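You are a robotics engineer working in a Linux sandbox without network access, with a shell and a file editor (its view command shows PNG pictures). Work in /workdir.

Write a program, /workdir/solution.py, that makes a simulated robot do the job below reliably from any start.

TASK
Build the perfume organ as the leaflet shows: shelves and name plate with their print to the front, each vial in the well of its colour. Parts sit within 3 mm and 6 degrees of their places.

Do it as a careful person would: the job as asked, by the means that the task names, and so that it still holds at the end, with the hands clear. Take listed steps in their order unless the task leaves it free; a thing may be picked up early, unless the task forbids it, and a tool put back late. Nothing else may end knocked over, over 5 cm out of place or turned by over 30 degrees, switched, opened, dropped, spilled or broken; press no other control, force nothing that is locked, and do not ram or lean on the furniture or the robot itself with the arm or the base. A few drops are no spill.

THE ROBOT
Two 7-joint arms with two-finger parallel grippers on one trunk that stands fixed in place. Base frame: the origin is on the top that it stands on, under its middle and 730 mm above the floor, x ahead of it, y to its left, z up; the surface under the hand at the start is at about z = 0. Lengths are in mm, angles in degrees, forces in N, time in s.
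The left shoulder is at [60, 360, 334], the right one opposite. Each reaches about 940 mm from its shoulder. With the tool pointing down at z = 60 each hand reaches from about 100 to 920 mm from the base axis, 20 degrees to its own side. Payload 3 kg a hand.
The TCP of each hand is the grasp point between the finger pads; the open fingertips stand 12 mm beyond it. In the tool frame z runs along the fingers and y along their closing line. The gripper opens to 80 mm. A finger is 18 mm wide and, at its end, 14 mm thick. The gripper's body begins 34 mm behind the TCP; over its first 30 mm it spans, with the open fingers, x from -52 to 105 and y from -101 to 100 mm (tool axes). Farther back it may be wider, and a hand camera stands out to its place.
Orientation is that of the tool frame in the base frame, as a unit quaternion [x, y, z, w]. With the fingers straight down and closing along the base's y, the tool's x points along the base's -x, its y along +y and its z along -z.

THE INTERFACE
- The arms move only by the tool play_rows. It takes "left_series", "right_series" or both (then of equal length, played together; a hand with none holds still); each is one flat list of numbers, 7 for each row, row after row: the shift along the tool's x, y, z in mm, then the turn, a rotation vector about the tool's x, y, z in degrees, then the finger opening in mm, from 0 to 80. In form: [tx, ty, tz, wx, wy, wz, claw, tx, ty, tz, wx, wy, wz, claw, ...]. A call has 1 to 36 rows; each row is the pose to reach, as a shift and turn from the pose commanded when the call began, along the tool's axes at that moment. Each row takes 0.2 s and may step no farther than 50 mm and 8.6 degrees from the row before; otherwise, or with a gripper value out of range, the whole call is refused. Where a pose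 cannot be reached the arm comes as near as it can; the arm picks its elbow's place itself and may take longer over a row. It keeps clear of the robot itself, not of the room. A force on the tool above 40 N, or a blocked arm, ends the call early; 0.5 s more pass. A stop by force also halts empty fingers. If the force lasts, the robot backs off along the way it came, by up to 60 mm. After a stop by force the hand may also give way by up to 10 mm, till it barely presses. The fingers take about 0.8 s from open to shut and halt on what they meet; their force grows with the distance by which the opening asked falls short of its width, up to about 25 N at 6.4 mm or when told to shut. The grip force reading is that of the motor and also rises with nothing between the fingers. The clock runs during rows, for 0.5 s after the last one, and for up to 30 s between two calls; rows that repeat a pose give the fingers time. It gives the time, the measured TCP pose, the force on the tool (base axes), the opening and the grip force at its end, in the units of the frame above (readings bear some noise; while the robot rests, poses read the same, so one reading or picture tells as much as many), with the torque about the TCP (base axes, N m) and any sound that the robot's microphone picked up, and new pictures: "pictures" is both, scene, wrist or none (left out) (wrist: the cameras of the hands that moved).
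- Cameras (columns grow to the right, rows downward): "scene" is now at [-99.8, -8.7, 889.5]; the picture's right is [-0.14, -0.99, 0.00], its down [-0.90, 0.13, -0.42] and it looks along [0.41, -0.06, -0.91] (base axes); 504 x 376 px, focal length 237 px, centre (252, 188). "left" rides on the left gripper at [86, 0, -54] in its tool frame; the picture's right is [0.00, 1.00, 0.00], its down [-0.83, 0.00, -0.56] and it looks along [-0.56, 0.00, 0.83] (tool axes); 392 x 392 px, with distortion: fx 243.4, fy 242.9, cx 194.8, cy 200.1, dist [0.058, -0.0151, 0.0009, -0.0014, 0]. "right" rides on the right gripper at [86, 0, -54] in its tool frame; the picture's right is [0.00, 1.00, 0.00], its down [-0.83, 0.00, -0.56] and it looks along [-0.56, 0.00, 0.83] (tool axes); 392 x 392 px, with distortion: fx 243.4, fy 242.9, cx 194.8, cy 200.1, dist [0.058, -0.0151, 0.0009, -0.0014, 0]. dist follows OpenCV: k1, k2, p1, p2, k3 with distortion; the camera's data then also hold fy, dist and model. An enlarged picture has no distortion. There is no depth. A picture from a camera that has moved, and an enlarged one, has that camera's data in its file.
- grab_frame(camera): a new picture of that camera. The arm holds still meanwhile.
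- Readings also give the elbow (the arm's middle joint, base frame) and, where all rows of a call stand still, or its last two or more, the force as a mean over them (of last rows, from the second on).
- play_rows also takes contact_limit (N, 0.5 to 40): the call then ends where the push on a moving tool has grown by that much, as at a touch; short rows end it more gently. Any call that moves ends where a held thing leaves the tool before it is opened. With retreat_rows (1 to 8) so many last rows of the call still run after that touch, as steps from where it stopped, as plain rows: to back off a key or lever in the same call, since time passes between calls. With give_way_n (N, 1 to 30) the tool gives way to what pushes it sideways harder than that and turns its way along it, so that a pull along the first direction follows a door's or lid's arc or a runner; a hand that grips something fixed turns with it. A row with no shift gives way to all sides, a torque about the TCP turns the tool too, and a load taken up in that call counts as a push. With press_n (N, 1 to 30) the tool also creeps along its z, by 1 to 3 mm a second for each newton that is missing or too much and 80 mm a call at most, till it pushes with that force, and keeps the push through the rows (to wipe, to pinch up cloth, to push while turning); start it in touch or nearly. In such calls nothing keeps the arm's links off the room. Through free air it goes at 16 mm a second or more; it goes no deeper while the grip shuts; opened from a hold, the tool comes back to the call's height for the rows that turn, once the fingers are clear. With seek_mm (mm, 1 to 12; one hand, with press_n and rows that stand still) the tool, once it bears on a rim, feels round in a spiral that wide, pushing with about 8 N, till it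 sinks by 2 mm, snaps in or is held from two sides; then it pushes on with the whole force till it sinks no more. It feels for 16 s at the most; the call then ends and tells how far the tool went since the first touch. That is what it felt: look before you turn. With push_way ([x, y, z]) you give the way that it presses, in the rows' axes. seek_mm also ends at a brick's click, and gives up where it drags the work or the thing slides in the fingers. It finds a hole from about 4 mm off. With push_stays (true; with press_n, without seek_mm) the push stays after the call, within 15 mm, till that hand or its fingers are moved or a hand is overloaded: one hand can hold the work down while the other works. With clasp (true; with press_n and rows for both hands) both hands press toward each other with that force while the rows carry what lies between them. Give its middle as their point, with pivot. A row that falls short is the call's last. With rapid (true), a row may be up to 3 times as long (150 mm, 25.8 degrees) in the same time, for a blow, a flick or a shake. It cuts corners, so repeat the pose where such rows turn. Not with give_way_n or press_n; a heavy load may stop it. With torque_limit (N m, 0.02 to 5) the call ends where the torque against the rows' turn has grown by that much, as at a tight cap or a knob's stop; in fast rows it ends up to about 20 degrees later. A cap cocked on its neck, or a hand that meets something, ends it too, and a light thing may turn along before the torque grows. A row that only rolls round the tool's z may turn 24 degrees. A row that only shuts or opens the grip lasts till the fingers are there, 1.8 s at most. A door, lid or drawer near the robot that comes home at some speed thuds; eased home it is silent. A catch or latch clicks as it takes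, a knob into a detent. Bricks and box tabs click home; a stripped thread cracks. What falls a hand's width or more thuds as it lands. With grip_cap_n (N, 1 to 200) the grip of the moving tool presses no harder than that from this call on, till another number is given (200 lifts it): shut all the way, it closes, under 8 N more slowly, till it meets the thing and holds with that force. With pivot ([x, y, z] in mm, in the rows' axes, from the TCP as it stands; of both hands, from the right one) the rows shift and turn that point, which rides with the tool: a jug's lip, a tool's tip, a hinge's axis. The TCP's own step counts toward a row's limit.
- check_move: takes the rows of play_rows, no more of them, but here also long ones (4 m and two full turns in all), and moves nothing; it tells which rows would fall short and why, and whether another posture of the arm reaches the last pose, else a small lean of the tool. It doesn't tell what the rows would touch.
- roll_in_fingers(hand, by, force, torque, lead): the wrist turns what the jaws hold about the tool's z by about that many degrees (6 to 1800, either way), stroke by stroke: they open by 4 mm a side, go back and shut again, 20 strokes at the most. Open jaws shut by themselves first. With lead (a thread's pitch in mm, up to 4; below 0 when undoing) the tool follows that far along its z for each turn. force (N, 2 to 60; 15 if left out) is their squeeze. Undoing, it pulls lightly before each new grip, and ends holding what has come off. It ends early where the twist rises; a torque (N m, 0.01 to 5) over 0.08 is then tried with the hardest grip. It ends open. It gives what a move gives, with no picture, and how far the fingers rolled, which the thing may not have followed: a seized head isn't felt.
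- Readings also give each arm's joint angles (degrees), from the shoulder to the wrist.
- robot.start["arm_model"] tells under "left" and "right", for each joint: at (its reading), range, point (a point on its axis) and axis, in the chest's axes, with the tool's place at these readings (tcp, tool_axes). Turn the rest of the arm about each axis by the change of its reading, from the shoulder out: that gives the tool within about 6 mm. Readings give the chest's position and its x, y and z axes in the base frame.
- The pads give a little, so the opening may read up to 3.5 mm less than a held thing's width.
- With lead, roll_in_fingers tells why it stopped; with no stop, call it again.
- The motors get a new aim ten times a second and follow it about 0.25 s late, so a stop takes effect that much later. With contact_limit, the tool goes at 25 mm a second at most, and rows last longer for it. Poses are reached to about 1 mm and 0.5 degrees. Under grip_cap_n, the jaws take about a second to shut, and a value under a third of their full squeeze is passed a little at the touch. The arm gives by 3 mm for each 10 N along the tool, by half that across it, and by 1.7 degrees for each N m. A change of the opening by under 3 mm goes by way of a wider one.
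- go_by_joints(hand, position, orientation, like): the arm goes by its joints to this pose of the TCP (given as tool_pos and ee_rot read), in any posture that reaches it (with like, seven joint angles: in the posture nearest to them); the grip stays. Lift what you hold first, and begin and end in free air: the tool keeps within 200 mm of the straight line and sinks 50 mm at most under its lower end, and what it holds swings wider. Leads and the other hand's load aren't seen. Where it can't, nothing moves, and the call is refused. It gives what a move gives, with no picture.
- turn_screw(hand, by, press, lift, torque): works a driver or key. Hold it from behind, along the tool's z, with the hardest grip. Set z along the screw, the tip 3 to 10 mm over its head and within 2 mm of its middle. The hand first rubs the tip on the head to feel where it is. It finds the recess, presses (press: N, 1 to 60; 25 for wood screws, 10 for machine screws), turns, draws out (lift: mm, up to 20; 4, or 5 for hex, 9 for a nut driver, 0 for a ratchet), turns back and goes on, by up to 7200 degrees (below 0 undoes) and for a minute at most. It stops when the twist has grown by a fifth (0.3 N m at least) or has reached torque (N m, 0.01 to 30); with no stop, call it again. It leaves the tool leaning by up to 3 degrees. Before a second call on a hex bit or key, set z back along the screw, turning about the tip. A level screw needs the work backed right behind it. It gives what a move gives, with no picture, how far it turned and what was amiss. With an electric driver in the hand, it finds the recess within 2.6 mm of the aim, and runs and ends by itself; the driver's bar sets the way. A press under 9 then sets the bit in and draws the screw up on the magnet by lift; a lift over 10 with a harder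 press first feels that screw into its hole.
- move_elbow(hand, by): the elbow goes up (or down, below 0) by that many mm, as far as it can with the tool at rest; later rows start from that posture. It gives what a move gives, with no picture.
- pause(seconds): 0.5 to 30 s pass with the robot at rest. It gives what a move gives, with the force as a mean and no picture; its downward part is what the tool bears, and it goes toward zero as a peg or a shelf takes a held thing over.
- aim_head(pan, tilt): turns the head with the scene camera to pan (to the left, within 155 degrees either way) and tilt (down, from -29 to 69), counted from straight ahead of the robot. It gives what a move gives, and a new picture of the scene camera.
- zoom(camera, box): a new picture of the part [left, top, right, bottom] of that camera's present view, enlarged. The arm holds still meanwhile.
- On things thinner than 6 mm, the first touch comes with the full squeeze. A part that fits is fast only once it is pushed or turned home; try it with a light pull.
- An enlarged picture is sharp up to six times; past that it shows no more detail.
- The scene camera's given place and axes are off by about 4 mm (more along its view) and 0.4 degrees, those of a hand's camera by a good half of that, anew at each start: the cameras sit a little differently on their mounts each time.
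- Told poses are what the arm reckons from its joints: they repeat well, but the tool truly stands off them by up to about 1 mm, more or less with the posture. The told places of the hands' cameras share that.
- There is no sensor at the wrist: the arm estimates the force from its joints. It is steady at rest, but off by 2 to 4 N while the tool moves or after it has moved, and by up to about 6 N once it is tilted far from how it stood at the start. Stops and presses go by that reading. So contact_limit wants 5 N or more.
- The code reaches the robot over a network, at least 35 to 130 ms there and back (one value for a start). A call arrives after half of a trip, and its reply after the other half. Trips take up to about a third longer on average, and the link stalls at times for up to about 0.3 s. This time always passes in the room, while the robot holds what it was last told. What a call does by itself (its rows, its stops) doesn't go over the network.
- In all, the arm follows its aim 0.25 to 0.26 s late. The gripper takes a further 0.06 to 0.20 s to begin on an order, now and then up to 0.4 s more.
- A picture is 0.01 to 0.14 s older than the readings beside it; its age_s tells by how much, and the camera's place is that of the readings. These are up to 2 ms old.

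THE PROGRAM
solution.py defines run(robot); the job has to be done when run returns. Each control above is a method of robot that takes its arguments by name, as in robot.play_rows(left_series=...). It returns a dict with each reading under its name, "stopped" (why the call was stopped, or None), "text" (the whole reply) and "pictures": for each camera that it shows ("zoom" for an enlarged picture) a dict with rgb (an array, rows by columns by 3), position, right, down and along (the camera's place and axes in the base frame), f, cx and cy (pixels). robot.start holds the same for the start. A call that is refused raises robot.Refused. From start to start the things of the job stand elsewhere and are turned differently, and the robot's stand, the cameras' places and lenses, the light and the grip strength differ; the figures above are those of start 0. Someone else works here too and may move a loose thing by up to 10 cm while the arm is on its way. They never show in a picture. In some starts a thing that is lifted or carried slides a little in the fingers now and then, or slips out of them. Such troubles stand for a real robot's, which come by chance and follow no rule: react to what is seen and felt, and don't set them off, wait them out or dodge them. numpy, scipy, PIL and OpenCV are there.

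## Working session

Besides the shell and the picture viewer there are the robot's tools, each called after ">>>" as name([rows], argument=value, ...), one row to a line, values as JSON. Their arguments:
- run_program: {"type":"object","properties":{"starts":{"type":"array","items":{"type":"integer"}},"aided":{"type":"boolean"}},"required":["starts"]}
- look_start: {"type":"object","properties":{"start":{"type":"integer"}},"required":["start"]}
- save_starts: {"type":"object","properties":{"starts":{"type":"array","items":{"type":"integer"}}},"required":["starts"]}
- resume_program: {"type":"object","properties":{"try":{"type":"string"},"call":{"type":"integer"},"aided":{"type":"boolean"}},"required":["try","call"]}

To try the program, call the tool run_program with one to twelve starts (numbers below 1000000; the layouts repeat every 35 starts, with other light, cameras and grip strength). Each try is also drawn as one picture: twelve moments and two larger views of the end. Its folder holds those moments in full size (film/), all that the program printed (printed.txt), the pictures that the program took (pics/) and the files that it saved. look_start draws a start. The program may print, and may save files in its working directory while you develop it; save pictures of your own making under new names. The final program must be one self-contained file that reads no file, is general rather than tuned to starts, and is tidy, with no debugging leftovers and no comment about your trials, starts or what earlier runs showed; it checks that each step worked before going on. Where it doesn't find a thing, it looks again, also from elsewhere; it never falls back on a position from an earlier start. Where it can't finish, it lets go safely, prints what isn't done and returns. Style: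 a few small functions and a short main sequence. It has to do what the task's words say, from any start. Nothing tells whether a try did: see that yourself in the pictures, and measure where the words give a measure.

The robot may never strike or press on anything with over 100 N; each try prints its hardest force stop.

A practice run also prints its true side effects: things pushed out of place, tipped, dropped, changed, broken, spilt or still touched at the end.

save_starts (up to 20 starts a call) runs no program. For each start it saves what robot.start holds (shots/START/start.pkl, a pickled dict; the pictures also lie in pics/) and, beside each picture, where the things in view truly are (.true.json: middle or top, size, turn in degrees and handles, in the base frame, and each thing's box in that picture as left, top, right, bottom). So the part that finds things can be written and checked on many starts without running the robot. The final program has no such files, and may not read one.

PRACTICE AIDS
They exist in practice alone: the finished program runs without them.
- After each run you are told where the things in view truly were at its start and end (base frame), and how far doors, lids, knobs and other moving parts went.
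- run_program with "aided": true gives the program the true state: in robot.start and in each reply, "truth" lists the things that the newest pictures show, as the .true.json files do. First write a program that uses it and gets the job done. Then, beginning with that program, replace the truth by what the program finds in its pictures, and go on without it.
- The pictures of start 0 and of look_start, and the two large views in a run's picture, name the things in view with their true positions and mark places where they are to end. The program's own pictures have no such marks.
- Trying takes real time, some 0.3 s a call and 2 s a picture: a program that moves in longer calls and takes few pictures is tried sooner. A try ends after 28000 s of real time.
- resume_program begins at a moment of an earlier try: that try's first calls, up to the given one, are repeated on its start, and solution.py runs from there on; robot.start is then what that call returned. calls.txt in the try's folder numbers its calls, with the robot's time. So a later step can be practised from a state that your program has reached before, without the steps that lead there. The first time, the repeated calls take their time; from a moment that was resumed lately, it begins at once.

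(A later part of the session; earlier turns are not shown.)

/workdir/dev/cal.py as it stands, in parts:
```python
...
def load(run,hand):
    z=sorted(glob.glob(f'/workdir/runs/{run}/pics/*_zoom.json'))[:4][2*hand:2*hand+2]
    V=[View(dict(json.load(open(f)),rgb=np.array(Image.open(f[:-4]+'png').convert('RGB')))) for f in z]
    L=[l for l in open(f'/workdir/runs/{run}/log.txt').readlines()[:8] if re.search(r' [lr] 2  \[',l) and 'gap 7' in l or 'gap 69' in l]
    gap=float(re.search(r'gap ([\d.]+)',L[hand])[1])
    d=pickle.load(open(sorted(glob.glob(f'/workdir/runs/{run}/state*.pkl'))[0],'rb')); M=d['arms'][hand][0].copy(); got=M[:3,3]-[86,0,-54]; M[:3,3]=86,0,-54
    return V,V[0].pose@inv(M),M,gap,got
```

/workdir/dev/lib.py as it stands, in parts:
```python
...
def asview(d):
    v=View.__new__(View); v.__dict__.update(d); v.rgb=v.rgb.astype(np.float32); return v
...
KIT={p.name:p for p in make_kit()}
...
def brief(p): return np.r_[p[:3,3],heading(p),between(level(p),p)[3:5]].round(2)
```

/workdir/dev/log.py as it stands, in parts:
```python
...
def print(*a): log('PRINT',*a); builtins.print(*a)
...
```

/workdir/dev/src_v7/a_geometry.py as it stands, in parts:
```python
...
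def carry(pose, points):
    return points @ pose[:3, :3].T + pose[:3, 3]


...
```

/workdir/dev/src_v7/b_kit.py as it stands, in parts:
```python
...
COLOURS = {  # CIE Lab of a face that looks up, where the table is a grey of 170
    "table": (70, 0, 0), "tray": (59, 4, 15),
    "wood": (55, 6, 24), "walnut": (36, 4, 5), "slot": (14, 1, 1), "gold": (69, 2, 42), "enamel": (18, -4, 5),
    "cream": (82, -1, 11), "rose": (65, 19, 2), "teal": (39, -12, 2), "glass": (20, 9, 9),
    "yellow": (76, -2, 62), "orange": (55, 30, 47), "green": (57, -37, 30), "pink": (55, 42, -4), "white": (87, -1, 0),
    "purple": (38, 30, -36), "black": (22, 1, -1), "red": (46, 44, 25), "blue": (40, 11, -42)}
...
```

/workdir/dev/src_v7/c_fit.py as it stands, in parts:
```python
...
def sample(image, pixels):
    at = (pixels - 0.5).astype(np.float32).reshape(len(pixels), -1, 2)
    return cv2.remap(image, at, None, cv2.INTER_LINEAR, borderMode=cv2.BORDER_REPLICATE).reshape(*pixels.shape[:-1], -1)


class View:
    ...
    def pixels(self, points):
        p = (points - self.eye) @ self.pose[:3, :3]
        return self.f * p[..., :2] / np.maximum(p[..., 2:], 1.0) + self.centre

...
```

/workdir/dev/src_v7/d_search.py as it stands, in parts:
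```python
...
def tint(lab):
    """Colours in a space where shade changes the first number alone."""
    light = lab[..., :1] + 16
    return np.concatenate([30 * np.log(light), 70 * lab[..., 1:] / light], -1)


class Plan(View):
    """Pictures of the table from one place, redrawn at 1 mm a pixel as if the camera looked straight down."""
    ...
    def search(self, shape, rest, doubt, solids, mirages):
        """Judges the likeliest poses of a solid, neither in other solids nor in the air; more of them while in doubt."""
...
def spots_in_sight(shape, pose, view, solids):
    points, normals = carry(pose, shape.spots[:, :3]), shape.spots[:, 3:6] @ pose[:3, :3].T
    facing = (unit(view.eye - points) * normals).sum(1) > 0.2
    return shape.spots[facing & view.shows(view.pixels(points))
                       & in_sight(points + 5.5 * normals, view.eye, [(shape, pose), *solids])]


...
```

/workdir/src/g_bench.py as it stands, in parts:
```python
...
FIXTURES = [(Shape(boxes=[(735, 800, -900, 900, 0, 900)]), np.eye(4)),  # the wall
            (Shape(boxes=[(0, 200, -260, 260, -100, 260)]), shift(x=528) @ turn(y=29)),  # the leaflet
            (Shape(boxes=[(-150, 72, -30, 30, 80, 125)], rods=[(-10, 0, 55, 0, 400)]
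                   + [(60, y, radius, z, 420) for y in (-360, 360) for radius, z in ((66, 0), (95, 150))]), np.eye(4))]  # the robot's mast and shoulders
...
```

```bash
cd /workdir; sed -n 300,600p src/g_bench.py
```

```text
                self.push(*choice, stroke)
                self.survey()
                return self.make_room() if norm((base.pose - pose)[:3, 3]) > 20 else None

    def push(self, arm, grip, slide):
        self.move_organ(self.inspect(arm, self.base, self.base.pose @ grip.pose, [self.base.pose]))
        self.travel(arm, self.base.pose @ grip.pose @ shift(z=-45))
        if not arm.glide(self.base.pose @ grip.pose, 3, contact_limit=7):
            arm.glide(shift(*slide + [0, 0, 2]) @ arm.aim, 5, contact_limit=25)
            arm.glide(shift(*-3 * unit(slide)) @ arm.aim @ shift(z=-20), 4)

    def bare_spots(self, part, flat):
        """Poses in which the part can lie that way on the bare table, or with its middle on a bare tray; central ones first."""
        corners = carry(flat, part.shape.corners)
        rest, half = shift(*-carry(flat, part.shape.middle)[:2], -corners[:, 2].min()) @ flat, np.ptp(corners, axis=0)[:2] / 2 + 7
        grounds = {z: np.array([[x, y, 0] for x in np.arange(-a, a, 4) for y in np.arange(-b, b, 4)])
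                   for z, (a, b) in ((0, half), (TRAY_TOP, np.minimum(half, 60)))}
        others = self.solids(part) + FIXTURES
        for x, y in sorted(itertools.product(range(150, 520, 24), range(-400, 401, 50)), key=lambda p: np.hypot(p[0] - 350, p[1])):
            for z, yaw in itertools.product(grounds, range(0, 360, 45)):
                spot = shift(x, y, z) @ turn(z=yaw)
                if self.plan.bare(carry(spot, grounds[z]), z) and clearance(part.shape, spot @ rest, others) > 18:
                    yield spot @ rest

    def ways_home(self, part):
        return self.rate(part, part.goal, [(arm, grip) for arm in self.arms for grip in part.grips if grip.homing])

    def halts(self, part, here):
        """Bare spots to which an option rated here can take the part and from which another takes it home."""
        home, rated = self.ways_home(part), []
        first, second = best({o: here[o] for o in here if o[1].flat[2, 2] > 0.9}, 6), best(home, 6)
        for spot in self.bare_spots(part, np.eye(4)) if first and second else ():
            good = [other for worth, other in rated if worth > 9]
            if len(good) < 12 and all(norm(between(spot, other)) > 45 for other in good) \
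                    and (there := self.rate(part, spot, first)) and (onward := self.rate(part, spot, second)):
                rated.append((min(max(min(onward[o], home[o]) for o in onward), max(there.values()) + 10), spot))
        return [(spot, here) for _, spot in sorted(rated, key=lambda r: -round(r[0] / 2))[:12]]

    def meetings(self, part, here):
        """Poses in the air, each with an option rated here that holds the part out there for the other hand to take.
        The giving hand points across and ahead, the taking hand not much the other way, and neither of them up."""
        home, rated = self.ways_home(part), {}
        poses = [meeting @ shift(*-part.shape.middle) for meeting in MEETINGS]
        for k, pose in enumerate(poses):
            gives, takes = (self.rate(part, pose, [(arm, grip) for arm, grip in best(options, 24) for x, y, z in [(pose @ grip.pose)[:3, 2]]
                                                   if 0.5 * x - 0.87 * y * arm.outward > least and z < 0.1])
                            for options, least in ((here, 0.6), (home, -0.4)))
            for give in gives:
                free = [takes[take] for take in takes if take[0] is not give[0] and clearance(*give[1].hand, [take[1].hand]) > 6]
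                if free:
                    rated[k, give] = min(here[give], gives[give]) + max(free)
        return [(poses[k], {give: 0}) for k, give in best(rated, 12)]

    def clearings(self, part, here):
        """Bare spots far from all else, on which an option rated here can put the part down as it lies."""
        first, others = best(here, 6), self.solids(part) + FIXTURES
        spots = self.bare_spots(part, first[0][1].flat) if first else ()
        spots = sorted(spots, key=lambda spot: -(clearance(part.shape, spot, others, 100) // 20))
        return itertools.islice(((spot, here) for spot in spots if max(self.rate(part, spot, first).values(), default=-99) > 2), 12)

    def route(self, part, aside):
        """An arm and a grip for the part, and where it changes grips if that one cannot bring it home or it is to go aside."""
        holder, failed = self.holder, [arm for arm, _ in part.attempts]
        here = {(holder, holder.load.grip): 0} if holder else self.options(part)
        here = {o: rating - 8 * part.attempts.count(o) for o, rating in here.items() if failed.count(o[0]) < 2} or here
        direct = {o: rating for o, rating in here.items() if o[1].homing and not (holder and holder.load.tries > 1)}
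        if not aside and (choice := self.choose(part, direct, part.goal)):
            return *choice, None
        self.look_down()
        for stops in [self.clearings] if aside else [self.halts, self.meetings, self.clearings]:
            for spot, options in stops(part, here):
                if choice := self.choose(part, options, spot):
                    return *choice, spot
        if not (holder or aside):
            self.uncover(part)
        raise Trouble(f"no hand can move the {part.name} as things stand")

    def pick(self, arm, part, grip):
        self.travel(arm, grip.upon(part.pose) @ shift(z=-45))
        pose, share = self.refit(part, [arm.look(part.corners)], spread((1, 1, 0.3), 0.3), arm)
        if share < 0.45:
            raise Trouble(f"the {part.name} is not where it was")
        part.pose = pose
        tool = grip.upon(part.pose)
        why = arm.glide(tool @ shift(z=-14), 10) or arm.glide(tool, 2.5, contact_limit=7)
        if why and norm((arm.pose - tool)[:3, 3]) > (3 if grip.flat[2, 2] > 0.9 else TRAY_TOP):
            raise Trouble(why)
        arm.grip(0.0)
        if abs(arm.gap - grip.width) > 3.8:
            arm.grip(grip.opening)
            raise Trouble(f"the fingers missed the {part.name}")
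        giver, part.attempts = self.holder, ()
        arm.load = Load(part, replace(grip, pose=inv(grip.stance(part.pose)) @ arm.pose, righting=0))
        if giver:
            self.join_in(giver)
            self.release(giver, 90)
            self.call_up(arm)
        arm.follow(straight(arm.aim, shift(z=LIFT) @ arm.aim, 5) + [shift(z=LIFT) @ arm.aim])
        if not arm.holds:
            raise Trouble(f"the {part.name} has slipped")

    def fetch(self, part, aside=False):
        """Gets the part into a hand, after a close look. Returns that arm and the spot where it changes grips."""
        for _ in range(3):
            arm, grip, spot = self.route(part, aside)
            if arm.load:
                return arm, spot
            part.attempts += ((arm, grip),)
            guess = part.pose
            part.pose = self.inspect(arm, part, grip.upon(guess), [guess] + [guess @ move for move in part.lookalikes])
            here = self.rate(part, part.pose, [(arm, grip)])
            if norm(between(guess, part.pose)) < 25 and self.choose(part, here, part.goal if spot is None else spot):
                self.pick(arm, part, grip)
                return arm, spot
        raise Trouble(f"the {part.name} cannot be got into a good grip")

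    def release(self, arm, back=30):
        load, arm.load = arm.load, None
        arm.grip(load.grip.opening)
        arm.glide(arm.aim @ shift(z=-back), 6)

    def set_down(self, arm, spot):
        self.travel(arm, shift(z=HOVER) @ spot @ arm.load.grip.pose)
        self.sight_load(arm)
        arm.follow(straight(arm.aim, shift(z=20) @ spot @ arm.load.grip.pose, 10, 3))
        arm.glide(shift(z=-6) @ spot @ arm.load.grip.pose, 2, contact_limit=5)
        self.release(arm)

    def hand_over(self, giver, meeting):
        """Holds the load out to the other hand, which takes it by a grip that can bring it home."""
        part, taker = giver.load.part, next(arm for arm in self.arms if arm is not giver)
        options = [(arm, grip) for arm, grip in self.ways_home(part) if arm is taker]
        self.travel(giver, meeting @ giver.load.grip.pose, backing_off(meeting @ giver.load.grip.pose))
        self.sight_load(giver)
        self.join_in(taker)
        for _, grip in best(self.rate(part, part.pose, options), 4):
            taker.opening = grip.opening
            if self.way_to(taker, grip.upon(part.pose) @ shift(z=-45), tail=[grip.upon(part.pose)]):
                return self.pick(taker, part, grip)
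        raise Trouble(f"the {part.name} cannot be handed over")

    def sink(self, arm, tool, above):
        """Lowers the hand to the tool's pose; where its load meets a rim, it tries a little to the side."""
        for k in range(10):
            aside = shift(*0.5 * np.sqrt(k) * np.array([np.cos(2.4 * k), np.sin(2.4 * k)]))
            if why := arm.glide(shift(z=above) @ aside @ tool, 3, contact_limit=10):
                raise Trouble(why)
            arm.glide(shift(z=-1.5) @ aside @ tool, 1.0, contact_limit=5)
            if not arm.holds:
                raise Trouble(f"the {arm.load.part.name} has slipped")
            if (arm.pose - tool)[2, 3] < above / 5:
                return aside
        raise Trouble(f"the {arm.load.part.name} does not go in")

    def line_up(self, arm):
        """Brings the load to just above its place, looking at both on the way."""
        load, part = arm.load, arm.load.part
        self.travel(arm, part.above(HOVER) @ load.grip.pose)
        for doubt in (4, 1):
            self.sight_seat(arm, part, doubt)
            if not self.sight_load(arm) or clearance(hand_shape(arm.gap), part.goal @ load.grip.pose, self.solids(part)) < -0.5:
                raise Trouble(f"the {part.name} lies badly in the hand")
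            if doubt > 1:
                arm.follow(straight(arm.aim, part.above(part.depth + 14) @ load.grip.pose, 5, 2), contact_limit=10)

    def put(self, arm):
        arm.load.tries += 1
        self.line_up(arm)
        part, grip = arm.load.part, arm.load.grip
        if grip.corner is None:
            self.sink(arm, part.goal @ grip.pose, part.depth + 3)
        else:
            def corner_at(x, z, tilt):
                return shift(z=z) @ part.goal @ grip.corner @ shift(x) @ turn(y=tilt) @ inv(grip.corner) @ grip.pose
            aside = self.sink(arm, corner_at(-2.5, part.depth - 4, 3), 7)
            arm.glide(aside @ corner_at(0.8, part.depth - 4, 3), 1.5)
            arm.glide(aside @ corner_at(0.8, part.depth - 4, 0), 1.5)
            arm.glide(aside @ corner_at(0.3, -1.5, 0), 1.0, contact_limit=5)
        part.placed_with = arm, grip
        self.release(arm)

    def lay_aside(self, part):
        self.set_down(*self.fetch(part, aside=True))

    def uncover(self, part):
        """Lays other loose parts aside, as few as will open a good grip on the part."""
        loose = [p for p in self.parts[1:] if p.pose is not None and not p.placed_with and p is not part and self.options(p)]
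        in_the_way = [[p for p in loose if clearance(hand_shape(grip.opening), grip.upon(part.pose), [p.solid]) < 3]
                      for _, grip in best(self.options(part, loose), 12)]
        for other in min(filter(None, in_the_way), key=len, default=[]):
            self.lay_aside(other)

    def bring(self, part):
        """Takes the part to its place, by way of a bare spot or the other hand if need be."""
        for _ in range(4):
            arm, spot = self.fetch(part)
            if spot is None:
                return self.put(arm)
            self.set_down(arm, spot) if spot[2, 3] < HOVER else self.hand_over(arm, spot)
        raise Trouble(f"the {part.name} cannot be got into a good grip")

    def straighten(self, arm, part, corner):
        """Stands the name plate upright in its slot, between fingers that do not quite close on it."""
        grip = next(grip for grip in part.grips if grip.corner is corner)
        tool, further = (part.seat @ shift(y=y) @ step(part.entry) @ grip.pose for y in (2.5, 5.5))
        self.travel(arm, tool @ shift(z=-45))
        if not (arm.glide(tool @ shift(z=-14), 10) or arm.glide(tool, 2.5, contact_limit=7)):
            arm.play([further] * 3, grip.width + 3)
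        arm.glide(arm.aim @ shift(z=-30), 6)

    def verify(self, part, nudges=3):
        """Looks whether the part sits in its place; before it is taken for loose, the organ is looked at again."""
        arm, grip = part.placed_with
        arm.opening = grip.opening
        part.pose = self.inspect(arm, part, part.goal @ grip.pose, [part.seat, shift(z=part.depth) @ part.goal])
        if part.leans or not part.seated:
            part.placed_with = None
            self.sight_seat(arm, part, 4)
        if part.leans and nudges:
            self.straighten(arm, part, grip.corner)
            part.placed_with = arm, grip
            return self.verify(part, nudges - 1)
        if not part.seated:
            raise Trouble(f"the {part.name} does not sit right")
        part.done, part.placed_with = True, (arm, grip)

    def install(self, part):
        """Sees to it that the part sits in its place. Tells whether it had to be moved."""
        if part.pose is None:
            raise Trouble(f"the {part.name} is not to be seen")
        if moved := not part.placed_with:
            if self.holder and self.holder.load.part is not part:
                self.lay_aside(self.holder.load.part)
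            self.make_room()
            self.bring(part)
        self.verify(part)
        return moved

    def take_stock(self):
        """Feels whether the load is still in the hand, and looks where everything is."""
        if arm := self.holder:
            arm.grip(0.0)
            if arm.gap < 2:
                arm.load.part.pose, arm.load = None, None
        self.survey()

    def build(self):
        """Looks over the table and installs what is missing. Tells whether there was nothing left to move."""
        self.take_stock() if self.ready else self.get_ready()
        return not any([self.install(part) for part in self.parts if not part.done])

    def clear_away(self):
        """Sets down what a hand still holds, and takes the hands out of the way."""
        if self.holder:
            self.lay_aside(self.holder.load.part)
        self.call_up(None)


def attempt(robot, work):
    """What the work returns; None, with a word on why, if it went wrong."""
    try:
        return work()
    except (Trouble, robot.Refused) as why:
        print(why)
        return None


def run(robot):
    bench, progress = Bench(robot), []
    while not attempt(robot, bench.build):
        progress.append(len(bench.built))
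        if progress.count(progress[-1]) > 7 or len(progress) > 40:
            break
    attempt(robot, bench.clear_away)
    print("not done:", [part.name for part in bench.parts if not part.done])
```

```bash
cd /workdir/dev; cat t74.py; echo -----; cat t73.py; echo ----; cat log.py; echo ----; cat m_drop2.py; echo; cat lib.py | head -80; cat ed.py
```

```text
from syn import *
def cands(run,k,name,top=5,which=''):
    b=from_run(run,k); d=pickle.load(open(f'/workdir/runs/{run}/plan{k}{which}.pkl','rb')); b.plan=Plan([asview(v) for v in d['views']]); p=b.by[name]; P=b.plan; sol=b.solids(p,*[q for q in b.parts if 'vial' in q.name or 'plate' in q.name])+FIXTURES
    doubt=spread((3,3,1.5),(p.roll,p.roll/3+1,2)); T=[t for n,t in d['truth'].items() if name.split()[-1] in n]
    print(run,k,which,[(t['centre'],t['yaw'],t['tilt']) for t in T][:3])
    for i,rest in enumerate(p.rests):
        wider=doubt if i==0 else spread(5,(9,5,3)) if abs(rest[2,2])<.5 else doubt+spread((0,0,6),0)
        t=time.time(); R=sorted(P.search(p.shape,rest,wider,sol,()),key=lambda r:-r[0])[:top]
        for m,pose in R:
            if m>0:
                _,s=fit(p.shape,pose,[P],spread(.3,.3),sol); sp=spots_in_sight(p.shape,pose,P,sol)
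                print('  rest',i,'%.2f'%m,'share %.2f col %.2f hue %.2f'%(s,P.colour_match(sp,pose,np.zeros((1,3)))[0],hue_match(p.shape,pose,[P],sol)),carry(pose,p.shape.middle).round(),pose[2,:3].round(2))
if __name__=='__main__':
    for a in sys.argv[1:]: r,k,n,*w=a.split(':'); cands(r,int(k),n.replace('_',' '),2,*w)
-----
from lib import *
import re
ims=[]
for a in sys.argv[1:]:
    run,k,x,y=a.split(':'); run=glob.glob('/workdir/runs/'+run.replace('_','_start'))[0]
    ks=sorted(int(re.findall(r'plan(\d+)\.pkl',f)[0]) for f in glob.glob(run+'/plan*[0-9].pkl')); k=ks[int(k)] if int(k)<0 else int(k)
    d=pickle.load(open(f'{run}/plan{k}.pkl','rb')); P=Plan([asview(v) for v in d['views']])
    im=draw(P,[(KIT[n].shape,s[0]) for n,s in d['after'].items() if s[0] is not None and not s[1]],k=1.3)
    u,v=(P.pixels(np.array([float(x),float(y),20]))*1.3).astype(int); im=np.pad(im,((200,200),(200,200),(0,0)))[v:v+400,u:u+400].copy(); cv2.putText(im,a+' p%d'%k,(4,16),0,.55,(255,255,0),2); ims.append(im)
ims+=[ims[0]*0]*(-len(ims)%4)
cv2.imwrite('m.png',np.vstack([np.hstack(ims[i:i+4]) for i in range(0,len(ims),4)])[...,::-1])
----
import pickle,time,builtins,traceback,os
np.set_printoptions(suppress=True,precision=2,linewidth=200)
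LOG=open('log.txt','w'); CLOCK=[0,0]
T0=time.time()
def log(*a): builtins.print('%4.0f'%(time.time()-T0),'%4.0f #%d'%tuple(CLOCK),*a,file=LOG,flush=True)
def print(*a): log('PRINT',*a); builtins.print(*a)
def brief(p): return None if p is None else np.r_[p[:3,3],heading(p),np.degrees(np.arccos(np.clip(abs(p[2,2]),0,1)))].round(1)
def draw(view,items,solids,k=1.5):
    im=cv2.resize(np.clip(view.rgb,0,255).astype(np.uint8),None,fx=k,fy=k,interpolation=cv2.INTER_CUBIC)
    for shape,pose in items:
        s=Scan(shape,pose,view,[x for x in solids if x[1] is not pose],0)
        if len(s.at):
            o,c=s.nearest_edges()
            for p,oo,cc in zip(s.at,o,c):
                cv2.circle(im,tuple(np.rint((p*k-.5)*4).astype(int)),4 if k>1 else 2,(0,255,0) if abs(oo)<1.3 and cc>.3 else (255,0,0),-1,cv2.LINE_AA,2)
    return im
NF=[0,0]
def state(b): return {p.name:(p.pose,p.done,p.placed_with and (p.placed_with[0].name,p.placed_with[1].__dict__)) for p in b.parts}
_refit=Lookout.refit
def refit(self,part,views,doubt,arm,guess=None):
    g=part.pose if guess is None else guess; r=_refit(self,part,views,doubt,arm,guess); NF[0]+=1
    solids=self.solids(part)+[(hand_shape(arm.gap),arm.pose)]
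    if views:
        im=np.hstack([draw(v,[(part.shape,r[0])],solids) for v in views]); cv2.putText(im,'%d %s %.2f'%(NF[0],part.name,r[1]),(4,18),0,.6,(255,255,0),2)
        cv2.imwrite('fit%03d.jpg'%NF[0],im[...,::-1])
    pickle.dump(dict(name=part.name,guess=g,views=[dict(v.__dict__,rgb=v.rgb.astype(np.uint8)) for v in views],doubt=doubt,others=[(p.name,p.pose) for p in self.parts if p is not part and p.pose is not None],hand=(arm.gap,arm.pose),result=r),open('fit%03d.pkl'%NF[0],'wb'))
    log('  fit',NF[0],part.name,'%.2f'%r[1],'d',between(g,r[0]),'at',brief(r[0]))
    return r
Lookout.refit=refit
_fit=fit
def fit(shape,guess,views,doubt,solids=()):
    r=_fit(shape,guess,views,doubt,solids)
    import sys
    if sys._getframe(1).f_code.co_name=='sight_seat':
        NF[0]+=1; im=draw(views[0],[(shape,r[0])],solids); cv2.putText(im,'%d organ %.2f'%(NF[0],r[1]),(4,18),0,.6,(255,255,0),2); cv2.imwrite('fit%03d.jpg'%NF[0],im[...,::-1])
        b=sys._getframe(1).f_locals['self']; arm=sys._getframe(1).f_locals['arm']
        pickle.dump(dict(name='organ',built=[p.name for p in b.built],guess=guess,views=[dict(v.__dict__,rgb=v.rgb.astype(np.uint8)) for v in views],doubt=doubt,others=[(p.name,p.pose) for p in b.parts if not p.done and p.pose is not None],hand=(arm.gap,arm.pose),result=r),open('fit%03d.pkl'%NF[0],'wb'))
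        log('  fit',NF[0],'organ','%.2f'%r[1],'d',between(guess,r[0]),'at',brief(r[0]))
    return r
_Plan=Plan.__init__
PL=[]
def _pi(self,views): self.raw=[dict(v.__dict__,rgb=v.rgb.astype(np.uint8)) for v in views]; _Plan(self,views); PL.append(self)
Plan.__init__=_pi
_survey=Lookout.survey
def survey(self):
    before=state(self); NF[1]+=1; PL.clear(); log('survey',NF[1])
    try: _survey(self)
    finally:
        for k,plan in enumerate(PL):
            n='plan%d%s'%(NF[1],'_lr'[k].strip('_'))
            pickle.dump(dict(views=plan.raw,before=before,after=state(self),truth=dict(TRUTH)),open(n+'.pkl','wb'))
            cv2.imwrite(n+'.jpg',draw(plan,self.solids(),self.solids(),1)[...,::-1])
        for n,t in TRUTH.items():
            if 'vial' in n and NF[1]>1 and not any(p.pose is not None and p.name.split()[0]==n.split()[0] and 'vial' in p.name and norm(carry(p.pose,p.shape.middle)-t['centre'])<7 for p in self.parts): log('  NOTE MISSED',n,t['centre'],t['yaw'],t['tilt'])
        if PL:
            if len(PL)>1: log('  NOTE hand plans',len(PL)-1)
            for p in self.parts:
                if p.pose is None or before[p.name][0] is None or norm(between(p.pose,before[p.name][0]))>2 or p.done!=before[p.name][1]: log('  NOTE' if NF[1]>1 or p.pose is None else '  seen',p.name,brief(p.pose),p.done)
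Lookout.survey=survey
TRUTH={}
class Spy:
    def __init__(s,r): s._r=r; s.start=r.start; s.Refused=r.Refused
    def __getattr__(s,n):
        f=getattr(s._r,n)
        def call(**k):
            d=f(**k); TRUTH.update({t['name']:t for t in d.get('truth') or ()}); CLOCK[0]=d.get('clock',CLOCK[0]); CLOCK[1]+=1
            if n=='check_move' and 'every row' not in d['text']: log('  check:',d['text'][:200].replace('\n',' | '))
            if n in('play_rows','go_by_joints'):
                h=k.get('hand') or ('left' if 'left_series' in k else 'right')
                extra=[l for l in d['text'].split('\n') if not l.startswith(('left_','right_','chest','head','clock','left joints','right joints')) and 'stops so far' not in l[:40]]
                s.last=('   ',h[0],len(k.get(h+'_series',[]))//7,{a:b for a,b in k.items() if 'series' not in a} or '',d[h+'_tool_pos'],'gap',d[h+'_finger_gap'],'F',d[h+'_ft_force'],' | '.join(extra).replace('the force on the tool changed by as much as was asked; the commanded pose now lies on the row\'s line, as far along as the tool got','touch')[:330])
            return d
        return call
for _n in("straighten","lay_aside","hand_over",'pick','put','install','route','set_down','clear_away'):
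    def _w(f,n):
        def g(self,*a,**k):
            log(n,*[x.name for x in a if hasattr(x,'name')])
            if n=='install': pickle.dump(dict(parts=state(self),busy=self.busy and self.busy.name,arms=[(x.mount,x.opening) for x in self.arms]),open('state%d.pkl'%CLOCK[1],'wb'))
            r=f(self,*a,**k)
            if n=='route': log('  ->',r[0].name,between(np.eye(4),r[1].pose@turn(x=180)),'' if r[2] is None else ('NOTE spot',brief(r[2])))
            if n=='install': log('  sits',between(a[0].seat,a[0].pose))
            return r
        return g
    if hasattr(Bench,_n): setattr(Bench,_n,_w(getattr(Bench,_n),_n))
_play=Arm.play
def play(self,poses,*a,**k):
    r=_play(self,poses,*a,**k); log(*self.robot.last,'err',(self.pose-poses[-1])[:3,3].round(1),r and 'contact_limit' not in k and 'WHY '+r or '',len(poses)>7 and 'contact_limit' not in k and np.degrees(self.joints).round().astype(int).tolist() or ''); return r
Arm.play=play
_run=run
def run(robot):
    try: _run(Spy(robot)); TRUTH and log('TILTS',{n[:9]:t['tilt'] for n,t in TRUTH.items() if t['tilt']>1})
    except Exception: log('TROUBLE',traceback.format_exc()); raise
_re=Arm.raise_elbow
def raise_elbow(self):
    j=np.degrees(self.joints).round(); p=self.pose; _re(self); log('    elbow',self.name[0],j,np.degrees(self.joints).round(),between(p,self.pose))
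Arm.raise_elbow=raise_elbow
_ah=Lookout.align_head
def align_head(self):
    p=self.head.whole.pose.copy(); _ah(self); log('  head off',(self.head.whole.pose-p)[:3,3],*[a.mount[:3,3]-LENS for a in self.arms])
Lookout.align_head=align_head
----
SAB=dict(seen=set(),fails={})
_travel=Room.travel
def travel(self,arm,goal):
    if 'rng' not in SAB: SAB['rng']=np.random.default_rng(int(arm.robot.start['left_tool_pos'][0]*10)+SEED)
    if arm.load and (name:=arm.load.part.name) not in SAB['seen']:
        SAB['seen'].add(name)
        if SAB['rng'].random()<next((v for k,v in CHANCE.items() if k in name),0) and (way:=self.way_to(arm,goal,arm.load,detours=DETOURS)) and len(way)>4:
            k=int(SAB['rng'].integers(1,len(way)-1))
            arm.follow(way[:k]); log('NOTE DROP',name,brief(arm.load.part.pose))
            arm.play(way[k:k+2],arm.gap+5); arm.play([arm.aim]*2,0.0)
            raise Trouble('dropped '+name)
    return _travel(self,arm,goal)
Room.travel=travel
_attempt=attempt
def attempt(robot,work):
    r=_attempt(robot,work); b=work.__self__
    if r is None and work.__name__=='build' and (p:=next((p for p in b.parts if not p.done),None)):
        SAB['fails'][p.name]=SAB['fails'].get(p.name,0)+1
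        if SAB['fails'][p.name]>5 and 'vial' in p.name and not b.holder: b.parts.remove(p); print('GIVEN UP',p.name)
    return r
SEED=1; CHANCE={'vial':.15,'shelf':.3,'side':.2,'plate':.4}

import glob,pickle,sys,time
for f in sorted(glob.glob('/workdir/src/*.py')): exec(compile(open(f).read(),f,'exec'))
sys.path.insert(0,'/workdir/dev')
from rect import tile
np.set_printoptions(suppress=True,precision=2,linewidth=170)
def draw(view,items,solids=(),k=2,gain=1.0):
    im=cv2.resize(np.clip(view.rgb*gain,0,255).astype(np.uint8),None,fx=k,fy=k,interpolation=cv2.INTER_CUBIC)
    for shape,pose in items:
        s=Scan(shape,pose,view,[x for x in list(items)+list(solids) if x[1] is not pose],0)
        if not len(s.at): continue
        o,c=s.nearest_edges()
        for p,oo,cc in zip(s.at,o,c):
            cv2.circle(im,tuple(np.rint((p*k-.5)*4).astype(int)),4,(0,255,0) if abs(oo)<1.3 and cc>.3 else (255,0,0),-1,cv2.LINE_AA,2)
    return im
NAMES={'cream':'cream','pink':'rose','green':'teal'}
def true_pose(t):
    n=t['name']; h=t['size'][2]
    return shift(*t['centre'])@turn(z=t['yaw'])@shift(z=-h/2)
def true_shape(t):
    n=t['name']
    if 'base' in n: return base_shape()
    if 'side' in n: return side_shape()
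    if 'shelf' in n: return shelf_shape(NAMES[n.split()[0]])
    if 'vial' in n: return vial_shape(n.split()[0])
    if 'plate' in n: return plate_shape()
def asview(d):
    v=View.__new__(View); v.__dict__.update(d); v.rgb=v.rgb.astype(np.float32); return v
def moved(v,C):
    w=asview(dict(v.__dict__)); w.pose=v.pose@C; return w
KIT={p.name:p for p in make_kit()}
def replay(run,k):
    d=pickle.load(open(f'/workdir/runs/{run}/fit{k:03d}.pkl','rb'))
    d['views']=[asview(v) for v in d['views']]; d['shape']=joined([KIT[n] for n in d['built']]) if 'built' in d else KIT[d['name']].shape
    d['solids']=[(KIT[n].shape,p) for n,p in d['others']]+([(hand_shape(d['hand'][0]),d['hand'][1])] if d['hand'] else [])
    return d
def brief(p): return np.r_[p[:3,3],heading(p),between(level(p),p)[3:5]].round(2)
def sub(f,a,b):
    f='/workdir/'+f; s=open(f).read(); assert s.count(a)==1,(f,a,s.count(a)); open(f,'w').write(s.replace(a,b))
def between_marks(f,a,b,new):
    f='/workdir/'+f; s=open(f).read(); i=s.index(a); j=s.index(b,i) if b else len(s); open(f,'w').write(s[:i]+new+s[j:])
A,B,C,D,E,F,G=('src/'+n+'.py' for n in('a_geometry','b_kit','c_fit','d_search','e_arm','f_parts','g_bench'))
```

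```bash
cd /workdir/runs; ls | tail -12; ls 046_0* | head -60 2>/dev/null; ls -d 046*
```

```text
043_start45
043_start54
044_start36
045_start41
046_start0
046_start1
046_start13
046_start17
046_start2
046_start3
046_start8
046_start9
046_start0
046_start1
046_start13
046_start17
046_start2
046_start3
046_start8
046_start9ls: cannot access '046_0*': No such file or directory
```

```bash
cd /workdir/dev; for r in 0 1 17; do echo == $r; grep -E "NOTE|PRINT|survey|TROUBLE" ../runs/046_start$r/log.txt | grep -v "spot" | grep -E "side|survey|PRINT" | cut -c1-150 | head -50; done
```

```text
== 0
  79   35 #27 survey 1
 227   92 #57 NOTE DROP left side [ 380.3 -360.3  109.8  -94.5    0.3]
 232   94 #59 PRINT dropped left side
 233   95 #60 survey 2
 301  105 #68   NOTE left side [ 354.9 -359.5    3.6  -94.9    0.5] False
 301  105 #68   NOTE right side [ 234.  -326.2   21.6   11.7   85.4] False
 646  281 #186 PRINT stopped in row 6 (left hand): the force on the tool changed by as much as was asked; the commanded pose now lies on the row's lin
 646  281 #186 survey 3
 740  293 #194   NOTE right side [ 227.3 -319.    21.5 -179.7   76.6] False
 841  351 #220 PRINT stopped in row 3 (right hand): the force on the tool changed by as much as was asked; the commanded pose now lies on the row's li
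 841  351 #220 survey 4
 987  420 #254 PRINT stopped in row 6 (left hand): the force on the tool changed by as much as was asked; the commanded pose now lies on the row's lin
 987  420 #254 survey 5
1145  501 #298 PRINT no hand can move the right side as things stand
1145  501 #298 survey 6
1310  570 #333 PRINT stopped in row 3 (left hand): the force on the tool changed by as much as was asked; the commanded pose now lies on the row's lin
1310  570 #333 survey 7
1624  684 #380 PRINT no hand can move the right side as things stand
1624  684 #380 survey 8
1717  684 #388 PRINT no hand can move the right side as things stand
1717  684 #388 survey 9
1800  684 #396 PRINT no hand can move the right side as things stand
1800  684 #396 PRINT not done: ['right side', 'cream shelf', 'rose shelf', 'teal shelf', 'yellow vial', 'orange vial', 'green vial', 'pink vial', 'pur
== 1
  77   35 #27 survey 1
 233   97 #57 NOTE DROP left side [417.7 -48.9 132.6 -90.1   0.2]
 238   99 #59 PRINT dropped left side
 239  100 #60 survey 2
 315  110 #68   NOTE left side [ 364.2 -360.5    4.2  -87.7    0.6] False
 315  110 #68   NOTE right side [413.8 -41.2  15.  -89.5   0.2] False
 516  211 #135 PRINT the right side has slipped
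 517  212 #136 survey 3
 575  221 #144   NOTE right side [415.5 -41.9  16.6  88.4   1.4] False
 627  262 #154 PRINT the right side is not where it was
 627  262 #154 survey 4
 718  276 #161   NOTE right side [ 229.9 -284.    23.6 -177.7   77.1] False
 955  409 #238 PRINT no hand can move the right side as things stand
 955  409 #238 survey 5
1095  482 #271 PRINT no hand can move the right side as things stand
1095  482 #271 survey 6
1186  482 #279 PRINT no hand can move the right side as things stand
1186  482 #279 survey 7
1269  482 #287 PRINT no hand can move the right side as things stand
1269  482 #287 survey 8
1372  482 #295 PRINT no hand can move the right side as things stand
1372  482 #295 survey 9
1493  482 #303 PRINT no hand can move the right side as things stand
1493  482 #303 PRINT not done: ['right side', 'cream shelf', 'rose shelf', 'teal shelf', 'yellow vial', 'orange vial', 'green vial', 'pink vial', 'pur
== 17
  77   37 #27 survey 1
 239  103 #60 NOTE DROP left side [ 323.  -278.3  108.   -13.2    0.2]
 245  106 #62 PRINT dropped left side
 247  107 #63 survey 2
 492  206 #94   NOTE left side [ 376.7 -408.5    3.1  -85.6    0.9] False
 492  206 #94   NOTE right side [499.6 124.    3.9 173.9   1.7] False
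 733  337 #192 PRINT the right side is not where it was
 733  337 #192 survey 3
 913  392 #209   NOTE right side [ 250.1 -348.    19.3   35.4   85.7] False
1113  510 #288 PRINT stopped in row 4 (left hand): the force on the tool changed by as much as was asked; the commanded pose now lies on the row's lin
1113  510 #288 survey 4
1250  562 #306   NOTE right side [ 480.  -172.1    4.     4.7    0.2] False
1278  577 #316 PRINT the right side is not where it was
1278  577 #316 survey 5
1450  634 #334   NOTE right side [ 475.2 -123.9    3.5    4.     0.7] False
1497  657 #347 PRINT the right side is not where it was
1497  657 #347 survey 6
1636  711 #364   NOTE right side [ 476.5 -148.3    4.     3.7    0.2] False
1664  726 #374 PRINT the right side is not where it was
1664  726 #374 survey 7
1860  820 #405   NOTE right side [491.4 243.8   3.7 175.6   2.2] False
1903  850 #425 PRINT the fingers missed the right side
1903  850 #425 survey 8
2015  902 #443   NOTE right side [ 238.4 -299.3   21.6   24.    82.3] False
2171  994 #509 PRINT stopped in row 2 (left hand): the force on the tool passed its limit at 44 N (the readings are from after the stop); the commande
2171  994 #509 survey 9
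2402 1112 #568 PRINT no hand can move the right side as things stand
2415 1124 #572 PRINT not done: ['right side', 'cream shelf', 'rose shelf', 'teal shelf', 'yellow vial', 'orange vial', 'green vial', 'pink vial', 'pur
```

```bash
cd /workdir/dev; python3 t73.py 046_0:2:234:-326 046_0:3:227:-319 046_1:4:230:-284 046_17:3:250:-348 046_17:4:480:-172 046_17:7:491:243 046_17:8:238:-299 046_17:2:499:124
```

```text
(no output)
```

View /workdir/dev/m.png

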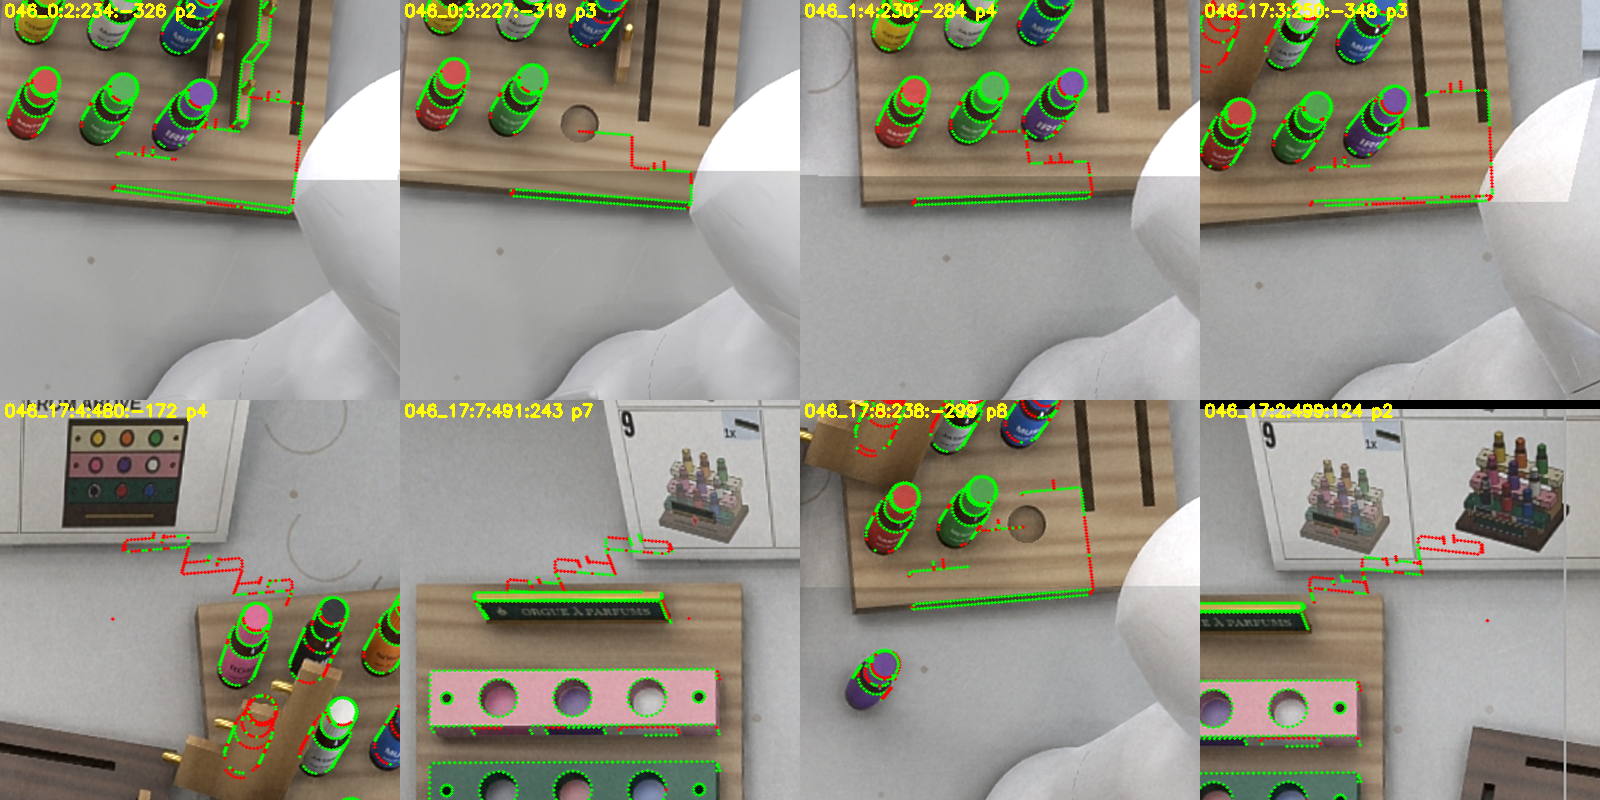

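```bash
cd /workdir/dev; cat > t75.py <<'E'
from lib import *
import re,os
TR=tint(np.array(COLOURS['tray'],float)); WD=tint(np.array(COLOURS['wood'],float)); print('tray',TR,'wood',WD)
seen=set()
for f in sorted(glob.glob('/workdir/runs/04[0-6]_*/plan*.pkl')):
    k=int(re.findall(r'plan(\d+)',f)[0]); 
    if k==1 and not f.endswith('plan1.pkl'): continue
    if k>1 and not re.search('046_start(0|1|17)/',f): continue
    d=pickle.load(open(f,'rb')); P=None
    for n in ('left side','right side'):
        pose,done,_=d['after'][n]
        if pose is None or done: continue
        P=P or Plan([asview(v) for v in d['views']])
        sol=[(KIT[m].shape,s[0]) for m,s in d['after'].items() if m!=n and s[0] is not None]+FIXTURES
        sp=spots_in_sight(KIT[n].shape,pose,P,sol)
        if not len(sp): continue
        t=sample(P.tints,P.pixels(carry(pose,sp[:,:3]))); up=(sp[:,3:6]@pose[2,:3])>.7
        if not up.any(): continue
        print(f[14:],n[0],brief(pose)[:3].round(),'z',pose[2,2].round(1),'n',up.sum(),'median',np.median(t[up],0).round(1),'traylike',(np.abs(t[up]-TR).max(1)<6.5).mean().round(2))
E
python3 t75.py 2>&1 | awk 'NR==1 || /046_start(0|1|17)\// || NR%3==0' | cut -c1-140 | head -90
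```

```text
tray [129.52   3.73  14.  ] wood [127.88   5.92  23.66]
040_start11/plan1.pkl r [ 374. -341.    4.] z 1.0 n 6 median [130.    5.2  24.3] traylike 0.0
040_start36/plan1.pkl l [ 368. -413.    4.] z 1.0 n 6 median [129.6   4.9  24. ] traylike 0.0
040_start38/plan1.pkl l [ 353. -363.    4.] z 1.0 n 6 median [129.4   5.7  24.2] traylike 0.0
040_start44/plan1.pkl r [ 350. -348.    4.] z 1.0 n 6 median [129.5   5.8  24.5] traylike 0.0
040_start48/plan1.pkl l [ 333. -389.    5.] z 1.0 n 6 median [130.6   4.2  22.9] traylike 0.0
040_start54/plan1.pkl r [ 302. -403.    4.] z 1.0 n 6 median [130.7   4.8  23.2] traylike 0.0
041_start18/plan1.pkl l [ 385. -380.    4.] z 1.0 n 6 median [130.5   4.8  23.5] traylike 0.0
041_start36/plan1.pkl r [ 367. -362.    4.] z 1.0 n 6 median [129.8   5.9  24.6] traylike 0.0
041_start39/plan1.pkl l [ 339. -385.    3.] z 1.0 n 6 median [131.7   4.5  23.2] traylike 0.0
041_start40/plan1.pkl r [ 359. -338.    3.] z 1.0 n 6 median [129.6   6.4  24.9] traylike 0.0
041_start42/plan1.pkl l [ 373. -386.    4.] z 1.0 n 6 median [129.9   4.5  23. ] traylike 0.0
041_start44/plan1.pkl r [ 355. -389.    4.] z 1.0 n 6 median [131.6   4.4  23.8] traylike 0.0
041_start54/plan1.pkl l [ 326. -356.    4.] z 1.0 n 6 median [130.2   5.6  23.9] traylike 0.0
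043_start18/plan1.pkl r [ 386. -334.    4.] z 1.0 n 6 median [128.8   5.9  24.1] traylike 0.0
043_start40/plan1.pkl l [ 357. -384.    3.] z 1.0 n 6 median [130.6   5.3  24.3] traylike 0.0
043_start41/plan1.pkl r [ 351. -331.    4.] z 1.0 n 6 median [129.1   5.8  24.8] traylike 0.0
043_start44/plan1.pkl l [ 358. -343.    4.] z 1.0 n 6 median [129.8   6.   24.4] traylike 0.0
043_start45/plan1.pkl r [ 375. -417.    4.] z 1.0 n 6 median [129.1   5.3  23.7] traylike 0.0
046_start0/plan1.pkl l [ 351. -405.    4.] z 1.0 n 6 median [130.9   4.8  22.9] traylike 0.0
046_start0/plan1.pkl r [ 355. -359.    4.] z 1.0 n 6 median [129.8   5.9  23.7] traylike 0.0
046_start0/plan2.pkl l [ 355. -359.    4.] z 1.0 n 6 median [129.6   5.9  23.3] traylike 0.0
046_start0/plan2.pkl r [ 234. -326.   22.] z -0.1 n 6 median [126.9   4.7  16.2] traylike 1.0
046_start0/plan3.pkl r [ 227. -319.   21.] z -0.2 n 6 median [127.    3.   16.2] traylike 1.0
046_start0/plan4.pkl r [ 227. -319.   21.] z -0.2 n 6 median [127.    2.9  16.4] traylike 1.0
046_start0/plan5.pkl r [ 227. -319.   21.] z -0.2 n 6 median [127.1   3.   16.1] traylike 1.0
046_start0/plan6.pkl r [ 227. -319.   21.] z -0.2 n 6 median [127.6   2.7  16.3] traylike 1.0
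046_start0/plan7.pkl r [ 234. -320.   18.] z -0.2 n 6 median [128.9   3.   16.2] traylike 1.0
046_start0/plan8.pkl r [ 231. -315.   12.] z -0.2 n 5 median [126.3   3.   16. ] traylike 1.0
046_start0/plan9.pkl r [ 231. -315.   12.] z -0.2 n 5 median [126.4   2.5  16. ] traylike 1.0
046_start1/plan1.pkl l [ 366. -407.    4.] z 1.0 n 6 median [129.8   5.   23.4] traylike 0.0
046_start1/plan1.pkl r [ 364. -361.    4.] z 1.0 n 6 median [129.3   6.4  24.2] traylike 0.0
046_start1/plan2.pkl l [ 364. -361.    4.] z 1.0 n 6 median [129.6   6.4  23.9] traylike 0.0
046_start1/plan2.pkl r [414. -41.  15.] z 1.0 n 6 median [133.2   4.7  21.2] traylike 0.33
046_start1/plan3.pkl r [416. -42.  17.] z 1.0 n 4 median [128.5   5.7  23.4] traylike 0.25
046_start1/plan4.pkl r [ 230. -284.   24.] z -0.2 n 6 median [126.7   3.2  15.7] traylike 0.83
046_start1/plan5.pkl r [ 230. -284.   24.] z -0.2 n 6 median [127.6   2.8  16.3] traylike 1.0
046_start1/plan6.pkl r [ 235. -282.   10.] z -0.2 n 6 median [126.6   3.1  16.3] traylike 0.83
046_start1/plan7.pkl r [ 235. -282.   10.] z -0.2 n 6 median [126.6   3.   16.1] traylike 0.83
046_start1/plan8.pkl r [ 235. -282.   10.] z -0.2 n 6 median [126.3   3.2  16.5] traylike 0.83
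046_start1/plan9.pkl r [ 235. -282.   10.] z -0.2 n 6 median [126.7   3.1  16.4] traylike 0.83
046_start17/plan1.pkl l [ 373. -363.    3.] z 1.0 n 6 median [128.4   6.9  25.1] traylike 0.0
046_start17/plan1.pkl r [ 377. -409.    3.] z 1.0 n 6 median [128.7   6.5  24.4] traylike 0.0
046_start17/plan2.pkl l [ 377. -408.    3.] z 1.0 n 6 median [129.7   5.6  24.3] traylike 0.0
046_start17/plan2.pkl r [500. 124.   4.] z 1.0 n 6 median [133.3  -0.3   1.2] traylike 0.0
046_start17/plan2l.pkl l [ 377. -408.    3.] z 1.0 n 2 median [120.    9.6  25.7] traylike 0.5
046_start17/plan2l.pkl r [500. 124.   4.] z 1.0 n 6 median [133.8   0.1  -0.5] traylike 0.33
046_start17/plan2r.pkl l [ 377. -408.    3.] z 1.0 n 6 median [129.6   4.4  21.5] traylike 0.0
046_start17/plan2r.pkl r [500. 124.   4.] z 1.0 n 2 median [126.7   3.7  16.9] traylike 1.0
046_start17/plan3.pkl r [ 250. -348.   19.] z -0.1 n 6 median [127.5   4.7  17.4] traylike 1.0
046_start17/plan3l.pkl r [ 250. -348.   19.] z -0.1 n 3 median [128.3   5.7  23.6] traylike 0.0
046_start17/plan4.pkl r [ 480. -172.    4.] z 1.0 n 6 median [131.3   0.1   1.2] traylike 0.0
046_start17/plan4l.pkl r [ 480. -172.    4.] z 1.0 n 1 median [128.1   3.4  14.1] traylike 1.0
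046_start17/plan5.pkl r [ 475. -124.    4.] z 1.0 n 6 median [131.1   0.1   1.5] traylike 0.0
046_start17/plan5l.pkl r [ 475. -124.    4.] z 1.0 n 2 median [128.4   3.7  15.4] traylike 1.0
046_start17/plan6.pkl r [ 476. -148.    4.] z 1.0 n 6 median [130.8   0.3   1.2] traylike 0.0
046_start17/plan6l.pkl r [ 476. -148.    4.] z 1.0 n 1 median [128.5   3.6  14.9] traylike 1.0
046_start17/plan7.pkl r [491. 244.   4.] z 1.0 n 6 median [131.2   0.1   1.5] traylike 0.0
046_start17/plan7l.pkl r [491. 244.   4.] z 1.0 n 6 median [122.1   3.1  15.5] traylike 0.17
046_start17/plan7r.pkl r [491. 244.   4.] z 1.0 n 1 median [125.2   4.8  20.3] traylike 1.0
046_start17/plan8.pkl r [ 238. -299.   22.] z -0.1 n 6 median [129.1   3.1  17.3] traylike 1.0
046_start17/plan8l.pkl r [ 238. -299.   22.] z -0.1 n 5 median [129.6   3.3  15.3] traylike 0.2
046_start17/plan9.pkl r [ 238. -299.   22.] z -0.1 n 6 median [130.6   3.3  17.1] traylike 1.0
046_start17/plan9l.pkl r [ 238. -299.   22.] z -0.1 n 6 median [127.6   3.5  14.9] traylike 0.67
046_start2/plan1.pkl r [ 371. -364.    4.] z 1.0 n 6 median [129.7   6.6  25.3] traylike 0.0
046_start8/plan1.pkl l [ 336. -368.    4.] z 1.0 n 6 median [129.    5.3  24.6] traylike 0.0
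046_start9/plan1.pkl r [ 351. -337.    3.] z 1.0 n 6 median [129.1   5.8  23.7] traylike 0.0
```

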